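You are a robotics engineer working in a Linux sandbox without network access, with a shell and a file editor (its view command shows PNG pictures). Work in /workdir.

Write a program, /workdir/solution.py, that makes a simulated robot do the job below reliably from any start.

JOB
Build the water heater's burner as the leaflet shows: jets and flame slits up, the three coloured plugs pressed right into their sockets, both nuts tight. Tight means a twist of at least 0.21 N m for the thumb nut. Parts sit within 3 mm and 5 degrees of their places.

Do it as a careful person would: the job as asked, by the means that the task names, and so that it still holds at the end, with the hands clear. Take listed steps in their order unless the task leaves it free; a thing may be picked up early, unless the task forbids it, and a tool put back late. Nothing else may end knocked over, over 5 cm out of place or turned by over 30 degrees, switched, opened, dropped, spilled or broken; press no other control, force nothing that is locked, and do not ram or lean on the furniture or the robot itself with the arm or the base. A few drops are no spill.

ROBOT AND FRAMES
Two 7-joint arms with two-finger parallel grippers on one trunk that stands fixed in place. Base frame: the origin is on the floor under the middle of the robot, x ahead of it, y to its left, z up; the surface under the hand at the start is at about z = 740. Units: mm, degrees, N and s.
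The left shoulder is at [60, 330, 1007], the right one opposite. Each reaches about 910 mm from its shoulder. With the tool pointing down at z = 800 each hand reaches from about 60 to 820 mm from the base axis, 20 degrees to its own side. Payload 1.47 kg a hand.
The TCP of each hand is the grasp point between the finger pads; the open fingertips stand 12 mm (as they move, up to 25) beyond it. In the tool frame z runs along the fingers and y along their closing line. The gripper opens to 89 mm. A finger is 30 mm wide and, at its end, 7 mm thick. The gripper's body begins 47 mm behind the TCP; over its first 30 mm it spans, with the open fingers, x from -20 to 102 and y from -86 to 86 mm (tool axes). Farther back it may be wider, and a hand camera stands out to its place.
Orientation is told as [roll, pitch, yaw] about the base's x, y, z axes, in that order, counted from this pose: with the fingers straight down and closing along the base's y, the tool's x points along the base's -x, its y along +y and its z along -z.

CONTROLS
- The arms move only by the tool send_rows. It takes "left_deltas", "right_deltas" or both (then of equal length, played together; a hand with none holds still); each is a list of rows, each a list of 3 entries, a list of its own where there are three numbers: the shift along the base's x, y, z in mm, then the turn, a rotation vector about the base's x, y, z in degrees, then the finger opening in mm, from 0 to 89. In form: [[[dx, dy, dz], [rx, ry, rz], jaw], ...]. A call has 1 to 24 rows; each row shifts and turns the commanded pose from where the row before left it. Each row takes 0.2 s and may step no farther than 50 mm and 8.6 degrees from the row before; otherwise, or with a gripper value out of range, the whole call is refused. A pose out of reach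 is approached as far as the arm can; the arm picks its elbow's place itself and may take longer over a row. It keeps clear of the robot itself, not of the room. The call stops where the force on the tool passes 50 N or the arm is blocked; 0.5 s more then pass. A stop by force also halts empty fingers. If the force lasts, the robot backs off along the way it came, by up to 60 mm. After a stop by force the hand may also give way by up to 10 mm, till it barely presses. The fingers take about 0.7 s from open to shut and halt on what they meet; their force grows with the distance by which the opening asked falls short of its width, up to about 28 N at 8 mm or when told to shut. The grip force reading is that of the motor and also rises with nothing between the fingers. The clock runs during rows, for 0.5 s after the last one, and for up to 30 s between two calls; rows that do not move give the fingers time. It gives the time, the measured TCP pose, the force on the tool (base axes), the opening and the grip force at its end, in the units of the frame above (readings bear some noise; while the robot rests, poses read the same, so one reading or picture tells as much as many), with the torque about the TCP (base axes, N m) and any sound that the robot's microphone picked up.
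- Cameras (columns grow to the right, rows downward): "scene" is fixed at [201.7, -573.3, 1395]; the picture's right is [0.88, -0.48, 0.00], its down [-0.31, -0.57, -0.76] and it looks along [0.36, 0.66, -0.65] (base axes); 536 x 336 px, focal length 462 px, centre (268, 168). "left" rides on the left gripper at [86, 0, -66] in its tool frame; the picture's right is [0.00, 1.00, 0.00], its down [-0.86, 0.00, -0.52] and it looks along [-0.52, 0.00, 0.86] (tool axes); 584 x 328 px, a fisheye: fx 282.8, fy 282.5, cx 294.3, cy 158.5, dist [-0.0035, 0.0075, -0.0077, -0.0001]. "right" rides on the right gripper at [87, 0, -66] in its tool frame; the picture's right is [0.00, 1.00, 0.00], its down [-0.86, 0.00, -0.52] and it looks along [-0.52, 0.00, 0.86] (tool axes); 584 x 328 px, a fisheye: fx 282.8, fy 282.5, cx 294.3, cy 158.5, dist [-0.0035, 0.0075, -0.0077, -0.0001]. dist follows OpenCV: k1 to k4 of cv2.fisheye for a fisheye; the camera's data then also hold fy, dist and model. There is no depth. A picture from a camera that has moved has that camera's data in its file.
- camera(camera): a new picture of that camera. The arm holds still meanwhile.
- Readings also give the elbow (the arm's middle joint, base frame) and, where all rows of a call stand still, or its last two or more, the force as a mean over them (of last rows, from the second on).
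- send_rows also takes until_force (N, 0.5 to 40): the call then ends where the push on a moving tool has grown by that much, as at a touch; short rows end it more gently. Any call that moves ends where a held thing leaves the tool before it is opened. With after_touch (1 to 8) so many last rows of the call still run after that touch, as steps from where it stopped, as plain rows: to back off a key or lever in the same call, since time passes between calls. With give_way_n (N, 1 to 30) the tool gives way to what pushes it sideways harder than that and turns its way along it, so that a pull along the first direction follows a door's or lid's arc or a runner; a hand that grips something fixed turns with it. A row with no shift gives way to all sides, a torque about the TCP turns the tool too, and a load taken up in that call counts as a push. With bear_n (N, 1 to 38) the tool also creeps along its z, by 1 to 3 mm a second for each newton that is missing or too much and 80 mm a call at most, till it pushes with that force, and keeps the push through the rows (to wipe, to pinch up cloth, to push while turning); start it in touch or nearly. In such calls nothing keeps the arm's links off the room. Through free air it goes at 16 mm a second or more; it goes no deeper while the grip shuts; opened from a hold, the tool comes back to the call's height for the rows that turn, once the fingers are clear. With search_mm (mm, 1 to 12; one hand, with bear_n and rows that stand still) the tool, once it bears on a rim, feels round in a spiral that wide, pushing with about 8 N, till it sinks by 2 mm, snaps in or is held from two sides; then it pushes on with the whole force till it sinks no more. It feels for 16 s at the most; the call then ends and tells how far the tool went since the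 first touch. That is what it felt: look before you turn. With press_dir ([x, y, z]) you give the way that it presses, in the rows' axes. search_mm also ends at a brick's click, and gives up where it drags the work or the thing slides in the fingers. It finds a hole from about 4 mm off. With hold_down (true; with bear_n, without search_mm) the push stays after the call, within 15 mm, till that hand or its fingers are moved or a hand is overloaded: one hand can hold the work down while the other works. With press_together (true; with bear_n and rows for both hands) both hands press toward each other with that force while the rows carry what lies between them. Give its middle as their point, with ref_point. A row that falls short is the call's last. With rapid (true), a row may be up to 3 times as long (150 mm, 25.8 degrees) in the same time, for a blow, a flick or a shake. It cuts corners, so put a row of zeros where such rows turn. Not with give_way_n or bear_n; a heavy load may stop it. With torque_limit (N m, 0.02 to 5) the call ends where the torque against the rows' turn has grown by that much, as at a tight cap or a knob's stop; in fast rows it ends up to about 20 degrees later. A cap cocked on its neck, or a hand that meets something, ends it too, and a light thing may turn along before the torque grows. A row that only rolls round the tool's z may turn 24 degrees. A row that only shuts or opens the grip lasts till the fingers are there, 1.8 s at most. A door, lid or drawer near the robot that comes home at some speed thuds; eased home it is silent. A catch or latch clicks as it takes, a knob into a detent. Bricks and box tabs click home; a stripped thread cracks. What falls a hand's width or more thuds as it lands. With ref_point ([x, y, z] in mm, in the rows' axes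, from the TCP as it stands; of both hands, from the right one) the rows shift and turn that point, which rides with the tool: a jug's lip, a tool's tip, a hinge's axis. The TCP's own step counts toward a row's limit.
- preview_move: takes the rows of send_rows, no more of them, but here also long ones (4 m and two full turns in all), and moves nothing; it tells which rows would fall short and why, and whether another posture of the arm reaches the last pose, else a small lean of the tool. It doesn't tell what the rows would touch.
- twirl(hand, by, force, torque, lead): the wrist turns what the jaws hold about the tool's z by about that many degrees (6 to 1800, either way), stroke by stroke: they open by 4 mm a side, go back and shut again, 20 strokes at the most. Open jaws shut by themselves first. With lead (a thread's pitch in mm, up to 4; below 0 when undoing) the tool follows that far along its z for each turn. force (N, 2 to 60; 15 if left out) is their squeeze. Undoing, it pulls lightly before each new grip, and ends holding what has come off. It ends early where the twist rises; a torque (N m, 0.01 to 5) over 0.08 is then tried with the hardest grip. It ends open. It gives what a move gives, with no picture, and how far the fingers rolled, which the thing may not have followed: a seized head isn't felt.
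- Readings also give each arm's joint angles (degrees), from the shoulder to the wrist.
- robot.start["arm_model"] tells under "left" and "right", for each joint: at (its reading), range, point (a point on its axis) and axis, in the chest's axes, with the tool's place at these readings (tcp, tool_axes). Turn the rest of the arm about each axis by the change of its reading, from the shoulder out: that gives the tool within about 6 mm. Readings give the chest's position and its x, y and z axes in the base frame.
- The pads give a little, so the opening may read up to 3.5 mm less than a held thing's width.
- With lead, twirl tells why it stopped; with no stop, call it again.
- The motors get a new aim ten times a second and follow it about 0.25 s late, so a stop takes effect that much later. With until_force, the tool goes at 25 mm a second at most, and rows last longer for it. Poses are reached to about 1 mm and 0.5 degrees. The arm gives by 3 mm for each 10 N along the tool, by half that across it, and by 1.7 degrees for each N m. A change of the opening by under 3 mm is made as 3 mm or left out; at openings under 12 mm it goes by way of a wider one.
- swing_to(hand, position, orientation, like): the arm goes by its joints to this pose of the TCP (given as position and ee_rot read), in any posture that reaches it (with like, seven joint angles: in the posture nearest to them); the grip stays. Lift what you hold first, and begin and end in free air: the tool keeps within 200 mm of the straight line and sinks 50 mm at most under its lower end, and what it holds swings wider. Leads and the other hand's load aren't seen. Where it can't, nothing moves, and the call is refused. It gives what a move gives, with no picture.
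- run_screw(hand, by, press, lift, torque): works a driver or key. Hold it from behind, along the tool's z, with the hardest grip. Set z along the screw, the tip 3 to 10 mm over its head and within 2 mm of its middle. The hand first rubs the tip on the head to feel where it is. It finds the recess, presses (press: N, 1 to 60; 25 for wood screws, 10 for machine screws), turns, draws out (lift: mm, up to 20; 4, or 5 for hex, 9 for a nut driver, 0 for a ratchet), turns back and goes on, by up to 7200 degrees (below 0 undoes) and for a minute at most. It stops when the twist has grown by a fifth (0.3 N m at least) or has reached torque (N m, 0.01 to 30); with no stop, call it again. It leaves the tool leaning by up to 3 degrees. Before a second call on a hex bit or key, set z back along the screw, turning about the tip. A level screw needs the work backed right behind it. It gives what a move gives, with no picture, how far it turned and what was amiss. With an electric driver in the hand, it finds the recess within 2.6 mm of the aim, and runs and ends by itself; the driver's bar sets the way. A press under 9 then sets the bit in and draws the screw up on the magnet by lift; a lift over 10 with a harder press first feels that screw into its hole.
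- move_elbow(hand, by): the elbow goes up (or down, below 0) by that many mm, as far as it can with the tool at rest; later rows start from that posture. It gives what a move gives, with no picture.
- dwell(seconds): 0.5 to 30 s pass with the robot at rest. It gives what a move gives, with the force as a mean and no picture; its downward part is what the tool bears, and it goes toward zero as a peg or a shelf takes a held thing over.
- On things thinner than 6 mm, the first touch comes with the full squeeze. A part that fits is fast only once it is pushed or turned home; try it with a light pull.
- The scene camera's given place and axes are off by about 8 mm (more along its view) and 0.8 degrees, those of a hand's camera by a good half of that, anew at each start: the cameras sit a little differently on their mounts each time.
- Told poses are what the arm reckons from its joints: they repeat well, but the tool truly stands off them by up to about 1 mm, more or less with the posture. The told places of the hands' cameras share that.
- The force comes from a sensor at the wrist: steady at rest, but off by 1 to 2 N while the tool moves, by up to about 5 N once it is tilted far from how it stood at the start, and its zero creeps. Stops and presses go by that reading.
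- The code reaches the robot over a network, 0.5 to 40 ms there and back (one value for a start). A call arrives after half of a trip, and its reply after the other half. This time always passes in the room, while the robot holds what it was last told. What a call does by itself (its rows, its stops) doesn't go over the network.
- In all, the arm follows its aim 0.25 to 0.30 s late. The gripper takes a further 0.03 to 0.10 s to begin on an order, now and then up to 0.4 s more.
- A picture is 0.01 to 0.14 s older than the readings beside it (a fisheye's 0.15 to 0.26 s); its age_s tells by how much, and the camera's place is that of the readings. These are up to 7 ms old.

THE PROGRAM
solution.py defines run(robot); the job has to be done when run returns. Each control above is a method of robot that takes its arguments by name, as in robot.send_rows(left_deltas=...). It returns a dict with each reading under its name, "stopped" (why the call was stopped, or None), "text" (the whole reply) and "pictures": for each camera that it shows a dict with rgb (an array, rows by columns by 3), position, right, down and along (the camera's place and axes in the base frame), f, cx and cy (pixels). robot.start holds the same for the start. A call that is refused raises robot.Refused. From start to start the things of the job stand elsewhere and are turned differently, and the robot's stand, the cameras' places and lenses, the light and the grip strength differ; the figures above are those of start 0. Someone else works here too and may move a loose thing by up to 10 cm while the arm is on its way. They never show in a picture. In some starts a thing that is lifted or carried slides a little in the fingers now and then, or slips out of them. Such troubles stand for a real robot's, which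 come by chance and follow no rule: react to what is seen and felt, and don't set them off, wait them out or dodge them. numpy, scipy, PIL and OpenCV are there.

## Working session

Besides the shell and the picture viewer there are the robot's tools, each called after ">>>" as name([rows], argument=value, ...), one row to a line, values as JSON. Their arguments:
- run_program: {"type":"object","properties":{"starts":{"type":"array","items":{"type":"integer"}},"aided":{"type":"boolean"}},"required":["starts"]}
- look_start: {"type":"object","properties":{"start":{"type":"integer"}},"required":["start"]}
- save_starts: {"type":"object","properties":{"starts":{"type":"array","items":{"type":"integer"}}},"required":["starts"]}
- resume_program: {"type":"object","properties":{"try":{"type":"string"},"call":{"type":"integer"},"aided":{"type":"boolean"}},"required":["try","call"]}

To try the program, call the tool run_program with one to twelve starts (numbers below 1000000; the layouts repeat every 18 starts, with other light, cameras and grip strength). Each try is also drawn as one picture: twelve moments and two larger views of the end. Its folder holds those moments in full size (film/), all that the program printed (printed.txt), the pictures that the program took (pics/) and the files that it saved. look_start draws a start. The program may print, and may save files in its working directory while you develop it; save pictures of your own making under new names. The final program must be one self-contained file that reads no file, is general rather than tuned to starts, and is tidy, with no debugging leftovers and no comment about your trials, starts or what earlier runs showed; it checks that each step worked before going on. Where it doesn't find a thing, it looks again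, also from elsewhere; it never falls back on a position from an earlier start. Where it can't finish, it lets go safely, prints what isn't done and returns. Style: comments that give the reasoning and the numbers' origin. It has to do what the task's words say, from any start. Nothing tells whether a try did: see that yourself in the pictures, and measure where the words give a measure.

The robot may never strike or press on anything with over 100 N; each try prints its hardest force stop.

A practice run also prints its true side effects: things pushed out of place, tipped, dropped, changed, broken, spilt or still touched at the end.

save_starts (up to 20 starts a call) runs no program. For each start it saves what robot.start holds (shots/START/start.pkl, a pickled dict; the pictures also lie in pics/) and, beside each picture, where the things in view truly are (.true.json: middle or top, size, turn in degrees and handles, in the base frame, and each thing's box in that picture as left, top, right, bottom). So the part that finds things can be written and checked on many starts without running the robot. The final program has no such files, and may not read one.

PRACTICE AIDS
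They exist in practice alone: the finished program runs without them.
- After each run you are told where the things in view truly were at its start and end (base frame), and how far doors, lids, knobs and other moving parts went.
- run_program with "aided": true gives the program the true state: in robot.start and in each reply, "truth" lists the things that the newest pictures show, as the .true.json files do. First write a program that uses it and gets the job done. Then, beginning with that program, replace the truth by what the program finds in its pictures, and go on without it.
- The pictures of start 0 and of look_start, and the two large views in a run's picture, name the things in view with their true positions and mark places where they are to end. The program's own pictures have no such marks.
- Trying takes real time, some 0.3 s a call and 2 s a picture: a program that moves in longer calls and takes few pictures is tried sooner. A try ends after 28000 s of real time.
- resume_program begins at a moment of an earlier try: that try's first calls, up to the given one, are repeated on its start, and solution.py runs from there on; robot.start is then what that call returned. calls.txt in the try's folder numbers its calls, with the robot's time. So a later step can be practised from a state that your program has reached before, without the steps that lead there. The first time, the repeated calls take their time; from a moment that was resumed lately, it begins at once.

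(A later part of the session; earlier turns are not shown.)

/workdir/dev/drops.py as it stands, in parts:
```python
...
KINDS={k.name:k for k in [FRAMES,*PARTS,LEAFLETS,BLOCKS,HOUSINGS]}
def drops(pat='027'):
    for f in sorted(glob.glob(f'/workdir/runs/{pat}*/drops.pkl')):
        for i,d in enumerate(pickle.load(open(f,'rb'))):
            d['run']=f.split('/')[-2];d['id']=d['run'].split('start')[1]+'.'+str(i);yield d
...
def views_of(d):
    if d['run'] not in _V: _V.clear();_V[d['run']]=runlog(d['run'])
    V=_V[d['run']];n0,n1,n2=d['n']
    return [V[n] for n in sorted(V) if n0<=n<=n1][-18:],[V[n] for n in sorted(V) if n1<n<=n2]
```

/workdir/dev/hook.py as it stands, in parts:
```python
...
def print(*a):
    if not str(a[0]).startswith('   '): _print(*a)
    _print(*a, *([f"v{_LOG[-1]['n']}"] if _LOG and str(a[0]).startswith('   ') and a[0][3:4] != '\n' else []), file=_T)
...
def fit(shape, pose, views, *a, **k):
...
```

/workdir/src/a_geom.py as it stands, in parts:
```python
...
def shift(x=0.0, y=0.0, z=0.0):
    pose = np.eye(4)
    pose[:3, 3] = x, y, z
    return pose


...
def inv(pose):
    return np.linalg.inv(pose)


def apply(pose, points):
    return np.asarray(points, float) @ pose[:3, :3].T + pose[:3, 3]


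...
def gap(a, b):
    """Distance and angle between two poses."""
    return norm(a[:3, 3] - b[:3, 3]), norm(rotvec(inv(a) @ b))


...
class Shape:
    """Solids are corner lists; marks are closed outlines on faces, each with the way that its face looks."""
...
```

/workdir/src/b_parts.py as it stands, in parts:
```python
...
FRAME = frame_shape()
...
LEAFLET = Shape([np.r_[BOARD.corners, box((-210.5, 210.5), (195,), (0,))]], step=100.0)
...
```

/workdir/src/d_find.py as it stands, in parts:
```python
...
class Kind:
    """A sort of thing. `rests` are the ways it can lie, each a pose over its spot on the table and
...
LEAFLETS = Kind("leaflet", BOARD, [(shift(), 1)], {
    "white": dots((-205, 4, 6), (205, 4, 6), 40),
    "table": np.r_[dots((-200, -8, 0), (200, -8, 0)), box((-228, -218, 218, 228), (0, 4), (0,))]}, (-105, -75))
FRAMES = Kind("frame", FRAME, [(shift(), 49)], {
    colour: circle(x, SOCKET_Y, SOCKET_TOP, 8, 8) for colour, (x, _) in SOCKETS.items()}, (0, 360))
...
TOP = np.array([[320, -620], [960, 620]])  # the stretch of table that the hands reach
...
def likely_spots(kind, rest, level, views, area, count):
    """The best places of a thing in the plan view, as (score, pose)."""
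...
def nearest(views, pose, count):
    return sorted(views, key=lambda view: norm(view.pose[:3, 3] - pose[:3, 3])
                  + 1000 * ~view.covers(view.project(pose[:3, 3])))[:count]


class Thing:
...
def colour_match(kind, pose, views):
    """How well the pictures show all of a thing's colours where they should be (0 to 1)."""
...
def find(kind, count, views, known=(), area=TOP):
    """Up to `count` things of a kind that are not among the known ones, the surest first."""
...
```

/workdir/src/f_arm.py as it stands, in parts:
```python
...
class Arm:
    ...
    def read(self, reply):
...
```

```bash
cd /workdir && cat dev/hook.py dev/x_drops.py dev/x_collect.py dev/sm.sh dev/tr.sh dev/t_lost.py dev/drops.py dev/lg.py
```

```text
import pickle, time as _time
np.set_printoptions(precision=1, suppress=True, linewidth=200)
_LOG = []; NEEDED = {FRAMES: 1, **PARTS}
_run, _fit = run, fit
class _Robot:
    def __init__(s, r): s.r, s.start, s.n, s.job = r, r.start, 0, None; s.Refused = r.Refused
    def __getattr__(s, name):
        f = getattr(s.r, name)
        def call(**k):
            r = f(**k); s.n += 1
            if name == 'camera':
                s.truth = r.get('truth')
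            else:
                a = k.get('hand') or ('left' if 'left_deltas' in k else 'right')
                o = {x: y for x, y in k.items() if 'deltas' not in x}
                rows = k.get(a + '_deltas', [])
                d = np.sum([x[0] for x in rows], 0) if rows else ''
                _T.write(f"  #{s.n} {a[0]} {name[:5]} n{len(rows)} d{d} j{rows[-1][2] if rows else ''} {o} -> p{np.array(r[a+'_position'])} F{np.array(r[a+'_ft_force'])} T{np.array(r[a+'_ft_torque']).round(2).tolist()} w{r[a+'_grip_width']} {(r['stopped'] or '').split('hand): ')[-1][:75]}{' q%s' % np.array(r[a+'_joint angles']).astype(int) if len(rows) > 14 or not rows else ''}\n")
                ex = [l for l in r['text'].split('\n') if not l.startswith(('left_', 'right_', 't:', 'chest', 'picture')) and 'joints allow' not in l and not l.startswith(('stops so far', 'stopped in'))]
                if ex: _T.write('      ' + ' | '.join(ex)[:600] + '\n')
            return r
        return call
_T = open('trace.txt', 'w', buffering=1)
_print = print
def print(*a):
    if not str(a[0]).startswith('   '): _print(*a)
    _print(*a, *([f"v{_LOG[-1]['n']}"] if _LOG and str(a[0]).startswith('   ') and a[0][3:4] != '\n' else []), file=_T)
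_look = Arm.look
def _look2(self):
    v = _look(self); v.n = self.robot.n
    v.pic = None
    if self.held is not None and self.robot.truth:
        tr = self.robot.truth; tr = tr['things'] if isinstance(tr, dict) else tr
        c = apply(self.tool @ self.held, [0, 0, 0])
        ts = [t for t in tr if t['name'].split()[-1] in ('bar', 'nut', 'strap', 'manifold', 'plug', 'nozzle') or t['name'] == 'flame probe']
        if ts:
            t = min(ts, key=lambda t: norm(np.array(t['centre']) - c - [0, 0, 15]))
            _T.write(f"  tru {t['name']} in tool {apply(inv(self.tool), t['centre'])} size {t.get('size')}\n")
    _LOG.append(dict(n=v.n, arm=self.name, rgb=v.rgb, told=v.told, focal=v.focal, centre=v.centre, dist=v.dist, tool=v.tool, w=v.opening, camera=v.camera.__dict__, truth=self.robot.truth, fits=[]))
    return v
Arm.look = _look2
def _name(shape):
    return next((k.name for k in NEEDED if k.shape is shape), None)
def fit(shape, pose, views, *a, **k):
    p, m = _fit(shape, pose, views, *a, **k)
    import sys
    who = sys._getframe(1).f_code.co_name
    if who == 'inspect':
        f = _LOG[-1]['fits']
        if not f or f[0][4] < m: f[:] = [(who, _name(shape), pose, p, m)]
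    elif who not in ('find', '<listcomp>', '<genexpr>', 'look_closely', 'pick'):
        d = inv(pose) @ p
        if who != 'check_load': _T.write(f"  fit {who} {_name(shape)} v{[v.n for v in views]} match {m:.2f} moved {(p-pose)[:3,3]} rot {rotvec(d)} at {p[:3,3]}\n")
        for l in _LOG:
            if l['n'] == views[0].n: l['fits'].append((who, _name(shape), pose, p, m))
    return p, m
_lc = look_closely
def look_closely(thing, views, others):
    p, m = _lc(thing, views, others); _LOG[-1]['fits'].append(('pick', thing.kind.name, thing.pose, p, m)); return p, m
def run(robot):
    t0 = _time.time()
    try: _run(_Robot(robot))
    except Exception as e:
        import traceback; print(repr(e), [f'{f.name}:{f.lineno}' for f in traceback.extract_tb(e.__traceback__)][2:])
    finally:
        for l in _LOG: l['rgb'] = cv2.imencode('.png', l['rgb'])[1]
        pickle.dump(_LOG, open('log.pkl', 'wb')); print('real s', round(_time.time() - t0))
# practice only: opens the fingers at a random moment of the carry, and records where the part lands
_D = dict(left=None, rng=None)
_follow = Arm.follow
def _follow2(self, poses, **o):
    if _D['left'] is None or self.held is None or self.jaw != 0 or gap(self.tool, poses[-1])[0] < 2:
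        return _follow(self, poses, **o)
    if o.get('until_force') in (7, 3): _D['left'] = None; return _follow(self, poses, **o)
    k = _D['left']
    if k >= len(poses):
        _D['left'] -= len(poses); return _follow(self, poses, **o)
    _D['left'] = None
    batch = (poses + poses[-1:] * 2)[:k + 2]
    if len(batch) > 24: _follow(self, batch[:-4], **o); k -= len(batch) - 4; batch = batch[-4:]
    rows = [[(b[:3, 3] - a[:3, 3]).tolist(), rotvec(b @ inv(a)).tolist(), float(min(self.width + 8, 89) if i >= k else 0)] for i, (a, b) in enumerate(zip([self.tool] + batch, batch))]
    self.read(self.robot.send_rows(**{self.name + "_deltas": rows}, **o))
    self.grip(0); self.stopped = 'dropped on purpose'; _D['at'] = self.tool[:3, 3].copy()
    print('   DROP at', self.tool[:3, 3].round())
    return False
Arm.follow = _follow2
def run(robot):
    rng = np.random.default_rng(int(robot.start['pictures']['scene']['rgb'].sum()))
    job = Job(robot); job.begin(); data = []
    TN = {'bar': 'burner bar', 'nut': 'thumb nut', 'strap': 'clamp strap', 'manifold': 'jet manifold', 'white': 'spark plug', 'blue': 'pilot nozzle', 'red': 'flame probe'}
    def truths(n0):
        T = {}
        for l in _LOG:
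            if l['n'] >= n0:
                for t in (l['truth']['things'] if isinstance(l['truth'], dict) else l['truth']): T[t['name'], tuple(t['centre'])] = t
        return list(T.values())
    for step in STEPS:
        job.step = step; job.misses = []; print("   \n" + step.name); _D['at'] = None
        _D['left'] = int(rng.integers(6, 36)) if rng.random() < (0.35 if step.kind is BARS else 0.55) else None
        before = [t.pose for t in job.things if t.kind is step.kind] + [shift()]
        try: job.install(step); continue
        except Mishap as m: print('   ', m)
        finally: _D['left'] = None
        job.free_hands(); n0 = robot.n; job.survey(); n1 = robot.n
        if _D['at'] is None: continue
        ts = [t for t in truths(n0) if t['name'] == TN[step.kind.name]]
        mid = (step.kind.shape.corners.min(0) + step.kind.shape.corners.max(0)) / 2
        ts.sort(key=lambda t: -min(norm(apply(p, mid) - t['centre']) for p in before))
        t = ts[0] if ts else None
        print('   LANDED', t and (t['centre'], t['tilt'], t['foot_top_z'], apply(inv(job.frame.pose), t['centre']).round()))
        point = np.array(t['centre'] if t else _D['at'] * [1, 1, 0] + [0, 0, 760])
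        job.look_round(job.arms[1 if point[1] > 0 else -1], point, shift(-60, 0, 110) @ DOWN, (45, 135, 225, 315))
        data.append(dict(step=step.name, kind=step.kind.name, n=(n0, n1, robot.n), at=_D['at'], truth=t, frame=job.frame.pose, place=step.places,
                         things=[(x.kind and x.kind.name, x.shape.solids, x.pose, x in job.built) for x in job.things]))
        pickle.dump(data, open('drops.pkl', 'wb'))
#!/bin/bash
# sm.sh RUN [width] [skip regex]: summary lines of the trace
for d in /workdir/runs/$1*; do echo "== $d"; grep -v '^  #\|^  fit\|^  tru\|^    \|^ *$' $d/trace.txt | grep -v "${3:-^XXX}" | sed "s/  */ /g; s/\[ /[/g; s/ \]/]/g; s/-0\. /0 /g; s/-0\.\]/0]/g; s/\. / /g; s/\.\]/]/g" | awk '/^ /{printf " |%s",$0;next}{printf "\n%s",$0}' | cut -c1-${2:-900}; echo; done
#!/bin/bash
# tr.sh RUN from to : compact trace
awk -v a="$2" -v b="${3:-99999}" '/^  #/{n=substr($1,2)+0} n>=a&&n<=b' /workdir/runs/$1*/trace.txt | grep -v ' n1 d\[0. 0. 0.\] j[0-9.]* {} ' | sed "s/send_ //; s/  */ /g; s/\[ /[/g; s/{} //; s/'//g; s/, press_dir: \[0, 0, -1\]//" | cut -c1-${4:-230}
exec(open('/workdir/dev/drops.py').read())
import os
TN={'bar':'burner bar','nut':'thumb nut','strap':'clamp strap','manifold':'jet manifold',**{v:k for k,v in NAMES.items()}}
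KINDS.update({k.name:k for k in (RACKS,RESTS)})
def setup(d):
    far,close=views_of(d);kind=KINDS[d['kind']];T={}
    for v in far+close:
        for t in (v.truth['things'] if isinstance(v.truth,dict) else v.truth): T[t['name'],tuple(t['centre'])]=t
    known=[Thing(LEAFLET if n=='leaflet' else KINDS[n].shape,p,KINDS[n]) for n,so,p,b in d['things'] if n and (b or n!=d['kind'])]
    at=d['at'][:2];ts=[t for t in T.values() if t['name']==TN[d['kind']]]
    ts=[t for t in ts if not any(k.kind is kind and norm(apply(k.pose,middle(kind.shape))-t['centre'])<8 for k in known)]
    d['lost']=min(ts,key=lambda t:norm(at-t['centre'][:2]))
    if d['kind']=='nut': d['lost']=d['truth']
    for t in ts:
        if norm(np.array(t['centre'])-d['lost']['centre'])>5 and t['tilt']==0: known.append(Thing(kind.shape,shift(z=t['foot_top_z'][0]-truth_pose(t)[2,3])@truth_pose(t),kind))
    return far,close,kind,known,[t for t in T.values() if t['name']==TN[d['kind']]]
def tell(kind,p,ts):
    c=apply(p,middle(kind.shape));t=min(ts,key=lambda t:norm(c-t['centre']));return f"{norm(c-t['centre']):.0f}mm/{np.degrees(np.arccos(p[2,2])):.0f}:{t['tilt']}"
if __name__=='__main__' and sys.argv[0].endswith('t_lost.py'):
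  for i,d in enumerate(drops()):
    if d['id'] in ('9.3',) or (sys.argv[1] in '01' and i%2!=int(sys.argv[1])) or (sys.argv[1] not in '01' and d['id'] not in sys.argv[1:]): continue
    if os.environ.get('K') and d['kind'] not in os.environ['K']: continue
    far,close,kind,known,ts=setup(d);t0=time.time()
    poses,bel=likely_falls(FALLEN[kind],far,known,d['at']*[1,1,0]+[0,0,760],[d['frame']@d['place'][0]])
    s=' '.join(f"{tell(kind,p,ts)} {b:.2f}," for p,b in list(zip(poses,bel))[:3])
    t1=time.time()-t0;R=[]
    for q in poses:
        if norm(apply(q,middle(kind.shape))-d['truth']['centre'])<50 and close:
            p,b=jolted(FALLEN[kind],q,close+nearest(far,q,2),beside(q,known));s+=f" | close {tell(kind,p,ts)} {b:.2f}";R.append((p,b))
    pickle.dump((poses,bel,R),open(f"/tmp/lost_{d['id']}.pkl",'wb'))
    print(d['id'],d['kind'],'tilt',d['lost']['tilt'],s,f'{t1:.0f}s',flush=True)
exec(open('/workdir/dev/lg.py').read().split("if __name__")[0])
KINDS={k.name:k for k in [FRAMES,*PARTS,LEAFLETS,BLOCKS,HOUSINGS]}
def drops(pat='027'):
    for f in sorted(glob.glob(f'/workdir/runs/{pat}*/drops.pkl')):
        for i,d in enumerate(pickle.load(open(f,'rb'))):
            d['run']=f.split('/')[-2];d['id']=d['run'].split('start')[1]+'.'+str(i);yield d
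_V={}
def views_of(d):
    if d['run'] not in _V: _V.clear();_V[d['run']]=runlog(d['run'])
    V=_V[d['run']];n0,n1,n2=d['n']
    return [V[n] for n in sorted(V) if n0<=n<=n1][-18:],[V[n] for n in sorted(V) if n1<n<=n2]
exec(open('/workdir/dev/sv.py').read());exec(src('a','b','c','d','e','f','g','h'))
NEEDED={FRAMES:1,**PARTS};SH={k.name:k.shape for k in NEEDED}
def runlog(name):
    f=sorted(glob.glob(f'/workdir/runs/{name}/log.pkl') or glob.glob(f'/workdir/runs/{name}*/log.pkl'))[-1];L=pickle.load(open(f,'rb'));V={};C={}
    for l in L:
        if l['arm'] not in C: C[l['arm']]=Camera();C[l['arm']].__dict__.update(l['camera'])
        p=dict(zip(("right","down","along","position"),l['told'][:3].T),f=l['focal'][0],fy=l['focal'][1],cx=l['centre'][0],cy=l['centre'][1],dist=l['dist'],rgb=cv2.imdecode(l['rgb'],1))
        v=View(p,C[l['arm']],l['tool'],l['w']);v.fits=l['fits'];v.truth=l['truth'];v.arm=l['arm'];v.n=l['n'];V[l['n']]=v
    return V
def pic(v,sc=2,crop=None,fits=True):
    it=[(SH[n],p) for who,n,p0,p,m in v.fits if n and fits]
    im=draw(v,it,sc,crop);cv2.putText(im,str(v.n),(5,20),0,.6,(255,0,255),2);return im
if __name__=='__main__' and len(sys.argv)>2 and sys.argv[0].endswith('lg.py'):
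    V=runlog(sys.argv[1]);ids=[int(i) for i in sys.argv[2:]];n=len(ids)
    show([pic(V[i],3 if n==1 else 2 if n<5 else 1,(92,0,492,328) if 1<n<5 else None) for i in ids],1 if n==1 else 2 if n<5 else 3,gamma=1)
```

```bash
cd /workdir && grep -h "survey\|^[a-z].* [0-9]$\|^clamp\|plug$\|^jet" runs/027*/trace.txt | tr '\n' '|' | sed 's/  */ /g' | cut -c1-4000; echo; cat dev/sv.py; cat dev/t_plan.py
```

```text
 fit survey frame v[46, 18, 49, 43, 15] match 0.52 moved [ 0. -0. 0.] rot [0. 0. 0.1] at [569.7 -57.9 740. ]| survey 1 None 0.52 v61|jet manifold|white plug|blue plug|red plug|bar 1|bar 2|bar 3|bar 4|bar 5| fit survey frame v[586, 558, 601, 583, 589] match 0.58 moved [ 0.4 -0. 0. ] rot [ 0. 0. -0.1] at [568.9 -57.5 740. ]| survey 1 [ 0.4 -0. ] 0.58 v601|bar 6| fit survey frame v[646, 674, 677, 661, 643] match 0.57 moved [0.3 0.4 0. ] rot [0. 0. 0.] at [569.2 -57. 740. ]| survey 1 [0.3 0.4] 0.57 v689|clamp strap|thumb nut 1| fit survey frame v[815, 787, 818, 812, 784] match 0.60 moved [-0.2 -0.2 0. ] rot [0. 0. 0.1] at [569. -57.3 740. ]| survey 1 [-0.2 -0.2] 0.6 v830|thumb nut 2| fit survey frame v[43, 46, 49, 40, 15] match 0.44 moved [0. 0. 0.] rot [ 0. 0. -0.] at [ 488.8 -114.8 740. ]| survey 1 None 0.44 v61|jet manifold| fit survey frame v[143, 140, 146, 137, 158] match 0.49 moved [-0. -0. 0.] rot [ 0. 0. -0.] at [ 487. -115.4 740. ]| fit survey frame v[143, 140, 146, 137, 158] match 0.49 moved [ 0.2 -0.4 0. ] rot [0. 0. 0.] at [ 487. -115.4 740. ]| survey 2 [ 0.2 -0.4] 0.49 v158|white plug|blue plug|red plug| fit survey frame v[389, 380, 386, 383, 358] match 0.52 moved [-0. -0. 0.] rot [0. 0. 0.] at [ 486.7 -114.9 740. ]| fit survey frame v[389, 380, 386, 383, 358] match 0.52 moved [1. 0. 0.] rot [ 0. 0. -0.] at [ 486.7 -114.9 740. ]| survey 2 [1. 0.] 0.52 v401|bar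 1| fit survey frame v[476, 479, 473, 482, 448] match 0.47 moved [-0. 0. 0.] rot [0. 0. 0.] at [ 486.8 -114.7 740. ]| fit survey frame v[476, 479, 473, 482, 448] match 0.47 moved [ 0.3 -0. 0. ] rot [ 0. 0. -0.1] at [ 486.8 -114.7 740. ]| survey 2 [ 0.3 -0. ] 0.47 v494|bar 2| fit survey frame v[562, 559, 565, 556, 577] match 0.45 moved [ 0.2 -0.5 0. ] rot [0. 0. 0.2] at [ 486.9 -115.2 740. ]| survey 1 [ 0.2 -0.5] 0.45 v577|bar 3| fit survey frame v[643, 634, 640, 612, 637] match 0.47 moved [ 0. -0.2 0. ] rot [0. 0. 0.1] at [ 486.7 -114.7 740. ]| survey 1 [ 0. -0.2] 0.47 v655|bar 4|bar 5| fit survey frame v[759, 762, 765, 756, 731] match 0.42 moved [-0.1 -0.3 0. ] rot [ 0. 0. -0.1] at [ 486.8 -114.7 740. ]| survey 1 [-0.1 -0.3] 0.42 v777|bar 6| fit survey frame v[864, 861, 867, 858, 879] match 0.39 moved [ 0.5 -0.9 0. ] rot [0. 0. 0.2] at [ 486.7 -115.4 740. ]| survey 1 [ 0.5 -0.9] 0.39 v879|clamp strap| fit survey frame v[940, 931, 937, 909, 934] match 0.44 moved [0. 0.2 0. ] rot [ 0. 0. -0.] at [ 486.8 -115.2 740. ]| survey 1 [0. 0.2] 0.44 v952|thumb nut 1|thumb nut 2| fit survey frame v[48, 45, 39, 42, 14] match 0.47 moved [-0. -0. 0.] rot [ 0. 0. -0.] at [ 512.2 -147.3 740. ]| survey 1 None 0.47 v60|jet manifold|white plug|blue plug| fit survey frame v[243, 246, 240, 258, 237] match 0.51 moved [ 0. -0. 0.] rot [ 0. 0. -0.] at [ 513.1 -150.5 740. ]| fit survey frame v[243, 246, 240, 258, 237] match 0.51 moved [ 1.1 -0.5 0. ] rot [ 0. 0. -0.3] at [ 513.1 -150.5 740. ]| survey 2 [ 1.1 -0.5] 0.51 v258|red plug| fit survey frame v[335, 326, 332, 304, 338] match 0.51 moved [-0. 0. 0.] rot [0. 0. 0.] at [ 512.5 -150.2 740. ]| fit survey frame v[335, 326, 332, 304, 338] match 0.51 moved [-0.5 0.3 0. ] rot [0. 0. 0.1] at [ 512.5 -150.2 740. ]| survey 2 [-0.5 0.3] 0.51 v347|bar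 1|bar 2| fit survey frame v[458, 455, 449, 452, 424] match 0.52 moved [-0. 0. 0.] rot [ 0. 0. -0.] at [ 512.7 -150.4 740. ]| fit survey frame v[458, 455, 449, 452, 424] match 0.52 moved [ 1. -0.8 0. ] rot [ 0. 0. -0.3] at [ 512.7 -150.4 740. ]| survey 2 [ 1. -0.8] 0.52 v470|bar 3|bar 4|bar 5|bar 6| fit survey frame v[652, 655, 649, 667, 646] match 0.45 moved [ 1.3 -0.2 0. ] rot [ 0. 0. -0.] at [ 513.1 -150.2 740. ]| survey 1 [ 1.3 -0.2] 0.45 v667|clamp strap|thumb nut 1| fit survey frame v[796, 787, 793, 765, 799] match 0.49 moved [ 1.1 -0.3 0. ] rot [ 0. 0. -0.2] at [ 512.4 -149.9 740. ]| survey 1 [ 1.1 -0.3] 0.49 v808|thumb nut 2| fit survey frame v[909, 906, 900, 903, 875] match 0.48 moved [1.1 0.1 0. ] rot [0. 0. 0.7] at [ 512.2 -149.4 740. ]| survey 1 [1.1 0.1] 0.48 v921| fit survey frame v[1

import numpy as np
import pickle,glob,json,sys,time
def src(*names):
    return ''.join(open(f).read() for f in sorted(glob.glob('/workdir/src/*.py')) if not names or f.split('/')[-1][0] in names)
def survey(s):
    f=[g for g in sorted(glob.glob(f'/workdir/runs/0*_start{s}/log.pkl')) if g.split('/')[-2][:3] in('008','011','012')][0]
    L=pickle.load(open(f,'rb'));m={'left':Camera(),'right':Camera()};V=[];T={}
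    for l in L:
        v=View(l['pic'],m[l['arm']],l['tool'],l['w']);v.arm=l['arm'];V.append(v)
        tr=l['truth'];tr=tr['things'] if isinstance(tr,dict) else tr
        for t in tr: T[(t['name'],tuple(t['centre']))]=t
    for c in ('scene','left','right'):
        for t in json.load(open(f'/workdir/shots/{s}/pics/000_{c}.true.json'))['things']: T[(t['name'],tuple(t['centre']))]=t
    return V,m,list(T.values())
def show(ims,cols,path='/tmp/b.png',gamma=.75):
    ims=[np.ascontiguousarray((255*(np.clip(i,0,255)/255.)**gamma).astype(np.uint8)) for i in ims]
    ims=[cv2.cvtColor(i,cv2.COLOR_GRAY2RGB) if i.ndim==2 else i for i in ims]
    while len(ims)%cols: ims.append(ims[0]*0)
    cv2.imwrite(path,np.vstack([np.hstack(ims[i:i+cols]) for i in range(0,len(ims),cols)])[:,:,::-1])
def truth_pose(t):
    x,y,z=t['centre'];n=t['name'];P=shift(x,y,740)@turn(2,t['yaw'])
    if n=='burner frame': return P@shift(0,19)
    if n=='burner bar': return P@turn(2,90)@shift(z=8)
    if n=='clamp strap': return P@shift(z=12)
    if 'leaflet' in n: return P@shift(0,-96.5)
    if n in NAMES: return P@shift(-15,0,7.3)@turn(1,90)
    return P
NAMES={'spark plug':'white','pilot nozzle':'blue','flame probe':'red'}
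def shape_of(t):
    n=t['name']
    return PLUGS[NAMES[n]] if n in NAMES else {'burner frame':FRAME,'burner bar':BAR,'clamp strap':STRAP,'thumb nut':NUT,'jet manifold':MANIFOLD}.get(n)
def draw(v,items,sc=3,crop=None,others=()):
    im=cv2.resize((255*(v.rgb/255.)**.8).astype(np.uint8),None,fx=sc,fy=sc,interpolation=cv2.INTER_CUBIC)
    for sh,T in items:
        e=Edges(v,sh,T,others,2)
        for p in e.pixels: cv2.circle(im,tuple(int(round(c)) for c in ((p+.5)*sc-.5)*16),10,(255,255,0),-1,cv2.LINE_AA,4)
    if crop is not None: im=im[crop[1]*sc:crop[3]*sc,crop[0]*sc:crop[2]*sc]
    return im
np.set_printoptions(precision=2,suppress=True,linewidth=200)
def fit_dims(build,P,cases,widths=(3,2,1.5,1,1,.8),fixed=()):
    """cases: list of (view,pose,others)"""
    from scipy.spatial import cKDTree
    names=[k for k in P if k not in fixed]
    for w in widths:
        sh=build(P);D=[]
        for k in names:
            Q=dict(P);Q[k]+=0.02;s2=build(Q);d,i=cKDTree(s2.points).query(sh.points)
            D.append(np.where((d<0.1)[:,None],s2.points[i]-sh.points,0)/0.02)
        D=np.stack(D,-1);J=[];r=[];t=[]
        for v,pose,oth in cases:
            e=Edges(v,sh,pose,oth,w)
            J.append(np.einsum('ni,nik->nk',e.by_pose[:,:3],D[e.index]));r.append(e.offset);t.append(e.trust*e.weight)
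        J,r,t=map(np.concatenate,(J,r,t));x=np.zeros(len(names))
        for it in range(8):
            W=t/(1+((r-J@x)/(0.5*w))**2);x=np.linalg.solve(J.T@(J*W[:,None])+np.eye(len(x)),J.T@(W*r))
        for k,d in zip(names,x): P[k]+=d
    print({k:round(float(v),2) for k,v in P.items()},'med',np.median(abs(r[t>.3])).round(2))
    return P
def calibrated(s):
    V,m,T=survey(s);cal=pickle.load(open('/workdir/dev/cal.pkl','rb'))
    for a in m: m[a].mount[:]=cal[s,a][0]
    for v in V: v.free=v.clear_of_fingers()
    balance_camera(V[:9]);balance_camera(V[9:18])
    return V,m,T,cal[s,'right'][1]
def dump_things(things,path):
    pickle.dump([(t.kind.name if t.kind else None,t.shape.solids,t.pose,getattr(t,'belief',0)) for t in things],open(path,'wb'))
def load_things(s):
    K={k.name:k for k in [FRAMES,*PARTS,LEAFLETS,BLOCKS,HOUSINGS]}
    K.update({k+' plug':K[k] for k in SOCKETS})
    return [Thing(K[n].shape if n and n!='leaflet' else Shape(so,step=200.),p,K.get(n)) for n,so,p,b in pickle.load(open(f'/workdir/dev/map{s}.pkl','rb'))]
def plan_pic(things,sc=.62,extra=()):
    im=np.full((int(760*sc),int(1300*sc),3),255,np.uint8)
    px=lambda p:np.c_[(650-p[:,1])*sc,(1010-p[:,0])*sc].round().astype(np.int32)
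    S=sorted([(apply(t.pose,so),t.kind) for t in things for so in t.shape.solids],key=lambda a:a[0][:,2].max())
    for p,k in S:
        c=cv2.applyColorMap(np.uint8([[min(255,(p[:,2].max()-740)*255/200)]]),cv2.COLORMAP_TURBO)[0,0,::-1].tolist()
        cv2.fillConvexPoly(im,cv2.convexHull(px(p)),c)
        if k: cv2.polylines(im,[cv2.convexHull(px(p))],True,(0,0,0))
    for p,c in extra: cv2.polylines(im,[cv2.convexHull(px(p))],True,c)
    return im
exec(open('dev/sv.py').read());exec(src('a','b','c','d','e','f','g'))
def desc(T):
    l,y=lean_and_yaw(T);return 'lean%d yaw%d'%(round(norm(l)),y)
for s in map(int,sys.argv[1:]):
    W=load_things(s);F=[t for t in W if t.kind is FRAMES][0].pose;t0=time.time();o=[]
    of=lambda k:[t for t in W if t.kind is k]
    steps=[(of(MANIFOLDS)[0],[F@shift(z=FLOOR)@turn(2,a) for a in(0,180)])]
    steps+=[(of(PLUG_KINDS[c])[0],[F@shift(x,SOCKET_Y,SOCKET_TOP)@turn(2,a) for a in range(0,360,20)]) for c,(x,_) in SOCKETS.items()]
    steps+=[(b,[F@shift(x,0,SLOT_BOTTOM)@turn(2,a) for a in(90,270)]) for b,x in zip(sorted(of(BARS),key=lambda b:abs(b.pose[1,3])),SLOTS)]
    steps+=[(of(STRAPS)[0],[F@shift(z=POST_TOP)@turn(2,a) for a in(0,180)])]
    steps+=[(n,[F@shift(x*STUD_X,0,POST_TOP+9)@turn(2,a) for a in range(0,360,45)]) for n,x in zip(of(NUTS),(-1,1))]
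    for th,tg in steps:
        for k in range(3):
            oth=[t for t in W if t is not th];p=plan_move(th,tg,oth,GRASPS[th.kind],[])
            if p is None:
                g=GRASPS[th.kind];o.append('FAIL %s at %s picks %d places %d'%(th.kind.name,th.pose[:2,3].round(),len(options(g,[th.pose],oth,[])),len(options([x for x in g if x.fits],tg,oth,[]))));th.pose=tg[0];break
            side,g,P,fin=p;A,B=th.pose@g.tool,P@(g.tool if fin else g.level);c=[clearance(Q,side,g.opening,oth,lift_way(Q))[0] for Q in (A,B)]
            A,B=[shift(*lift_way(Q))@Q for Q in (A,B)];w1=plan_way(shift(280,520*side,1100)@turn(2,180+40*side)@DOWN,A,side,g.opening,W);w2=plan_way(A,B,side,g.width,oth,apply(inv(g.tool),th.shape.corners))
            if w1 is None or w2 is None: o.append('NOWAY %s %d%d'%(th.kind.name,w1 is None,w2 is None))
            if c[0]<3 or (not fin and th.kind.name in SOCKETS and g.cost>2):
                o.append('%s%s %s %s c%.0f/%.0f'%(th.kind.name[:5],'' if fin else '>%d(%.1f)'%(g.width,g.cost),'LR'[side<0],desc(th.pose@g.tool).split()[0][4:],*c))
            th.pose=P
            if fin: break
    print(s,'%.0fs'%(time.time()-t0),' | '.join(o),flush=True)
```

```bash
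cd /workdir && export OPENBLAS_NUM_THREADS=1 && cat > dev/t_frame.py <<'E'
exec(open('/workdir/dev/drops.py').read())
for i,d in enumerate(drops()):
    if i%2!=int(sys.argv[1]): continue
    far,close=views_of(d);F=d['frame'];t0=time.time()
    built=[(KINDS[n].shape,inv(F)@p) for n,so,p,b in d['things'] if b]
    if len(built)<4: continue
    leaf=[Thing(LEAFLET,p,LEAFLETS) for n,so,p,b in d['things'] if n=='leaflet']
    sh=Shape(FRAME.solids+[apply(p,s) for sh,p in built for s in sh.solids],step=4.)
    k=Kind('frame',sh,[(shift(),49),(shift(),86)],FRAMES.paint,(0,360));o=[]
    for rest,level in k.rests:
        sp=likely_spots(k,rest,level,far,TOP,30)
        r=[j for j,(s,p) in enumerate(sp) if gap(p,F)[0]<10 and gap(p,F)[1]<6]
        o.append(f"L{level} rank {r[:1]} sc {sp[r[0]][0] if r else 0:.2f}")
    cl=nearest(far,F,5);p,m=fit(sh,F,cl,widths=(3,2,1.3,1))
    f=find(k,1,far,leaf)
    print(d['id'],len(built),o,f"m {m:.2f} col {colour_match(k,p,cl):.2f}",[np.round(gap(t.pose,F),1) for t in f],f'{time.time()-t0:.0f}s',flush=True)
E
(python3 dev/t_frame.py 0 > /tmp/f0 & python3 dev/t_frame.py 1 > /tmp/f1; wait); cat /tmp/f0 /tmp/f1
```

```text
1.0 8 ['L49 rank [1] sc 0.40', 'L86 rank [0] sc 0.62'] m 0.61 col 0.38 [] 11s
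22.4 7 ['L49 rank [5] sc 0.40', 'L86 rank [0] sc 0.62'] m 0.50 col 0.57 [] 12s
3.2 7 ['L49 rank [0] sc 0.50', 'L86 rank [0] sc 0.62'] m 0.64 col 0.55 [array([0.2, 0.1])] 13s
31.2 4 ['L49 rank [0] sc 0.66', 'L86 rank [0] sc 0.65'] m 0.54 col 0.49 [array([0.2, 0. ])] 11s
5.2 7 ['L49 rank [0] sc 0.53', 'L86 rank [0] sc 0.65'] m 0.64 col 0.63 [array([0.3, 0.1])] 11s
9.3 8 ['L49 rank [0] sc 0.50', 'L86 rank [0] sc 0.62'] m 0.57 col 0.42 [] 13s
1.1 8 ['L49 rank [0] sc 0.44', 'L86 rank [0] sc 0.67'] m 0.57 col 0.40 [] 11s
22.3 6 ['L49 rank [9] sc 0.39', 'L86 rank [0] sc 0.69'] m 0.47 col 0.63 [array([0.3, 0. ])] 11s
3.1 4 ['L49 rank [0] sc 0.67', 'L86 rank [2] sc 0.55'] m 0.65 col 0.76 [array([0.2, 0. ])] 11s
3.3 7 ['L49 rank [0] sc 0.50', 'L86 rank [0] sc 0.69'] m 0.64 col 0.71 [array([0.2, 0.1])] 12s
31.3 4 ['L49 rank [0] sc 0.70', 'L86 rank [0] sc 0.69'] m 0.56 col 0.69 [array([0.2, 0. ])] 11s
9.2 7 ['L49 rank [0] sc 0.59', 'L86 rank [0] sc 0.66'] m 0.59 col 0.62 [array([0.2, 0. ])] 13s
```

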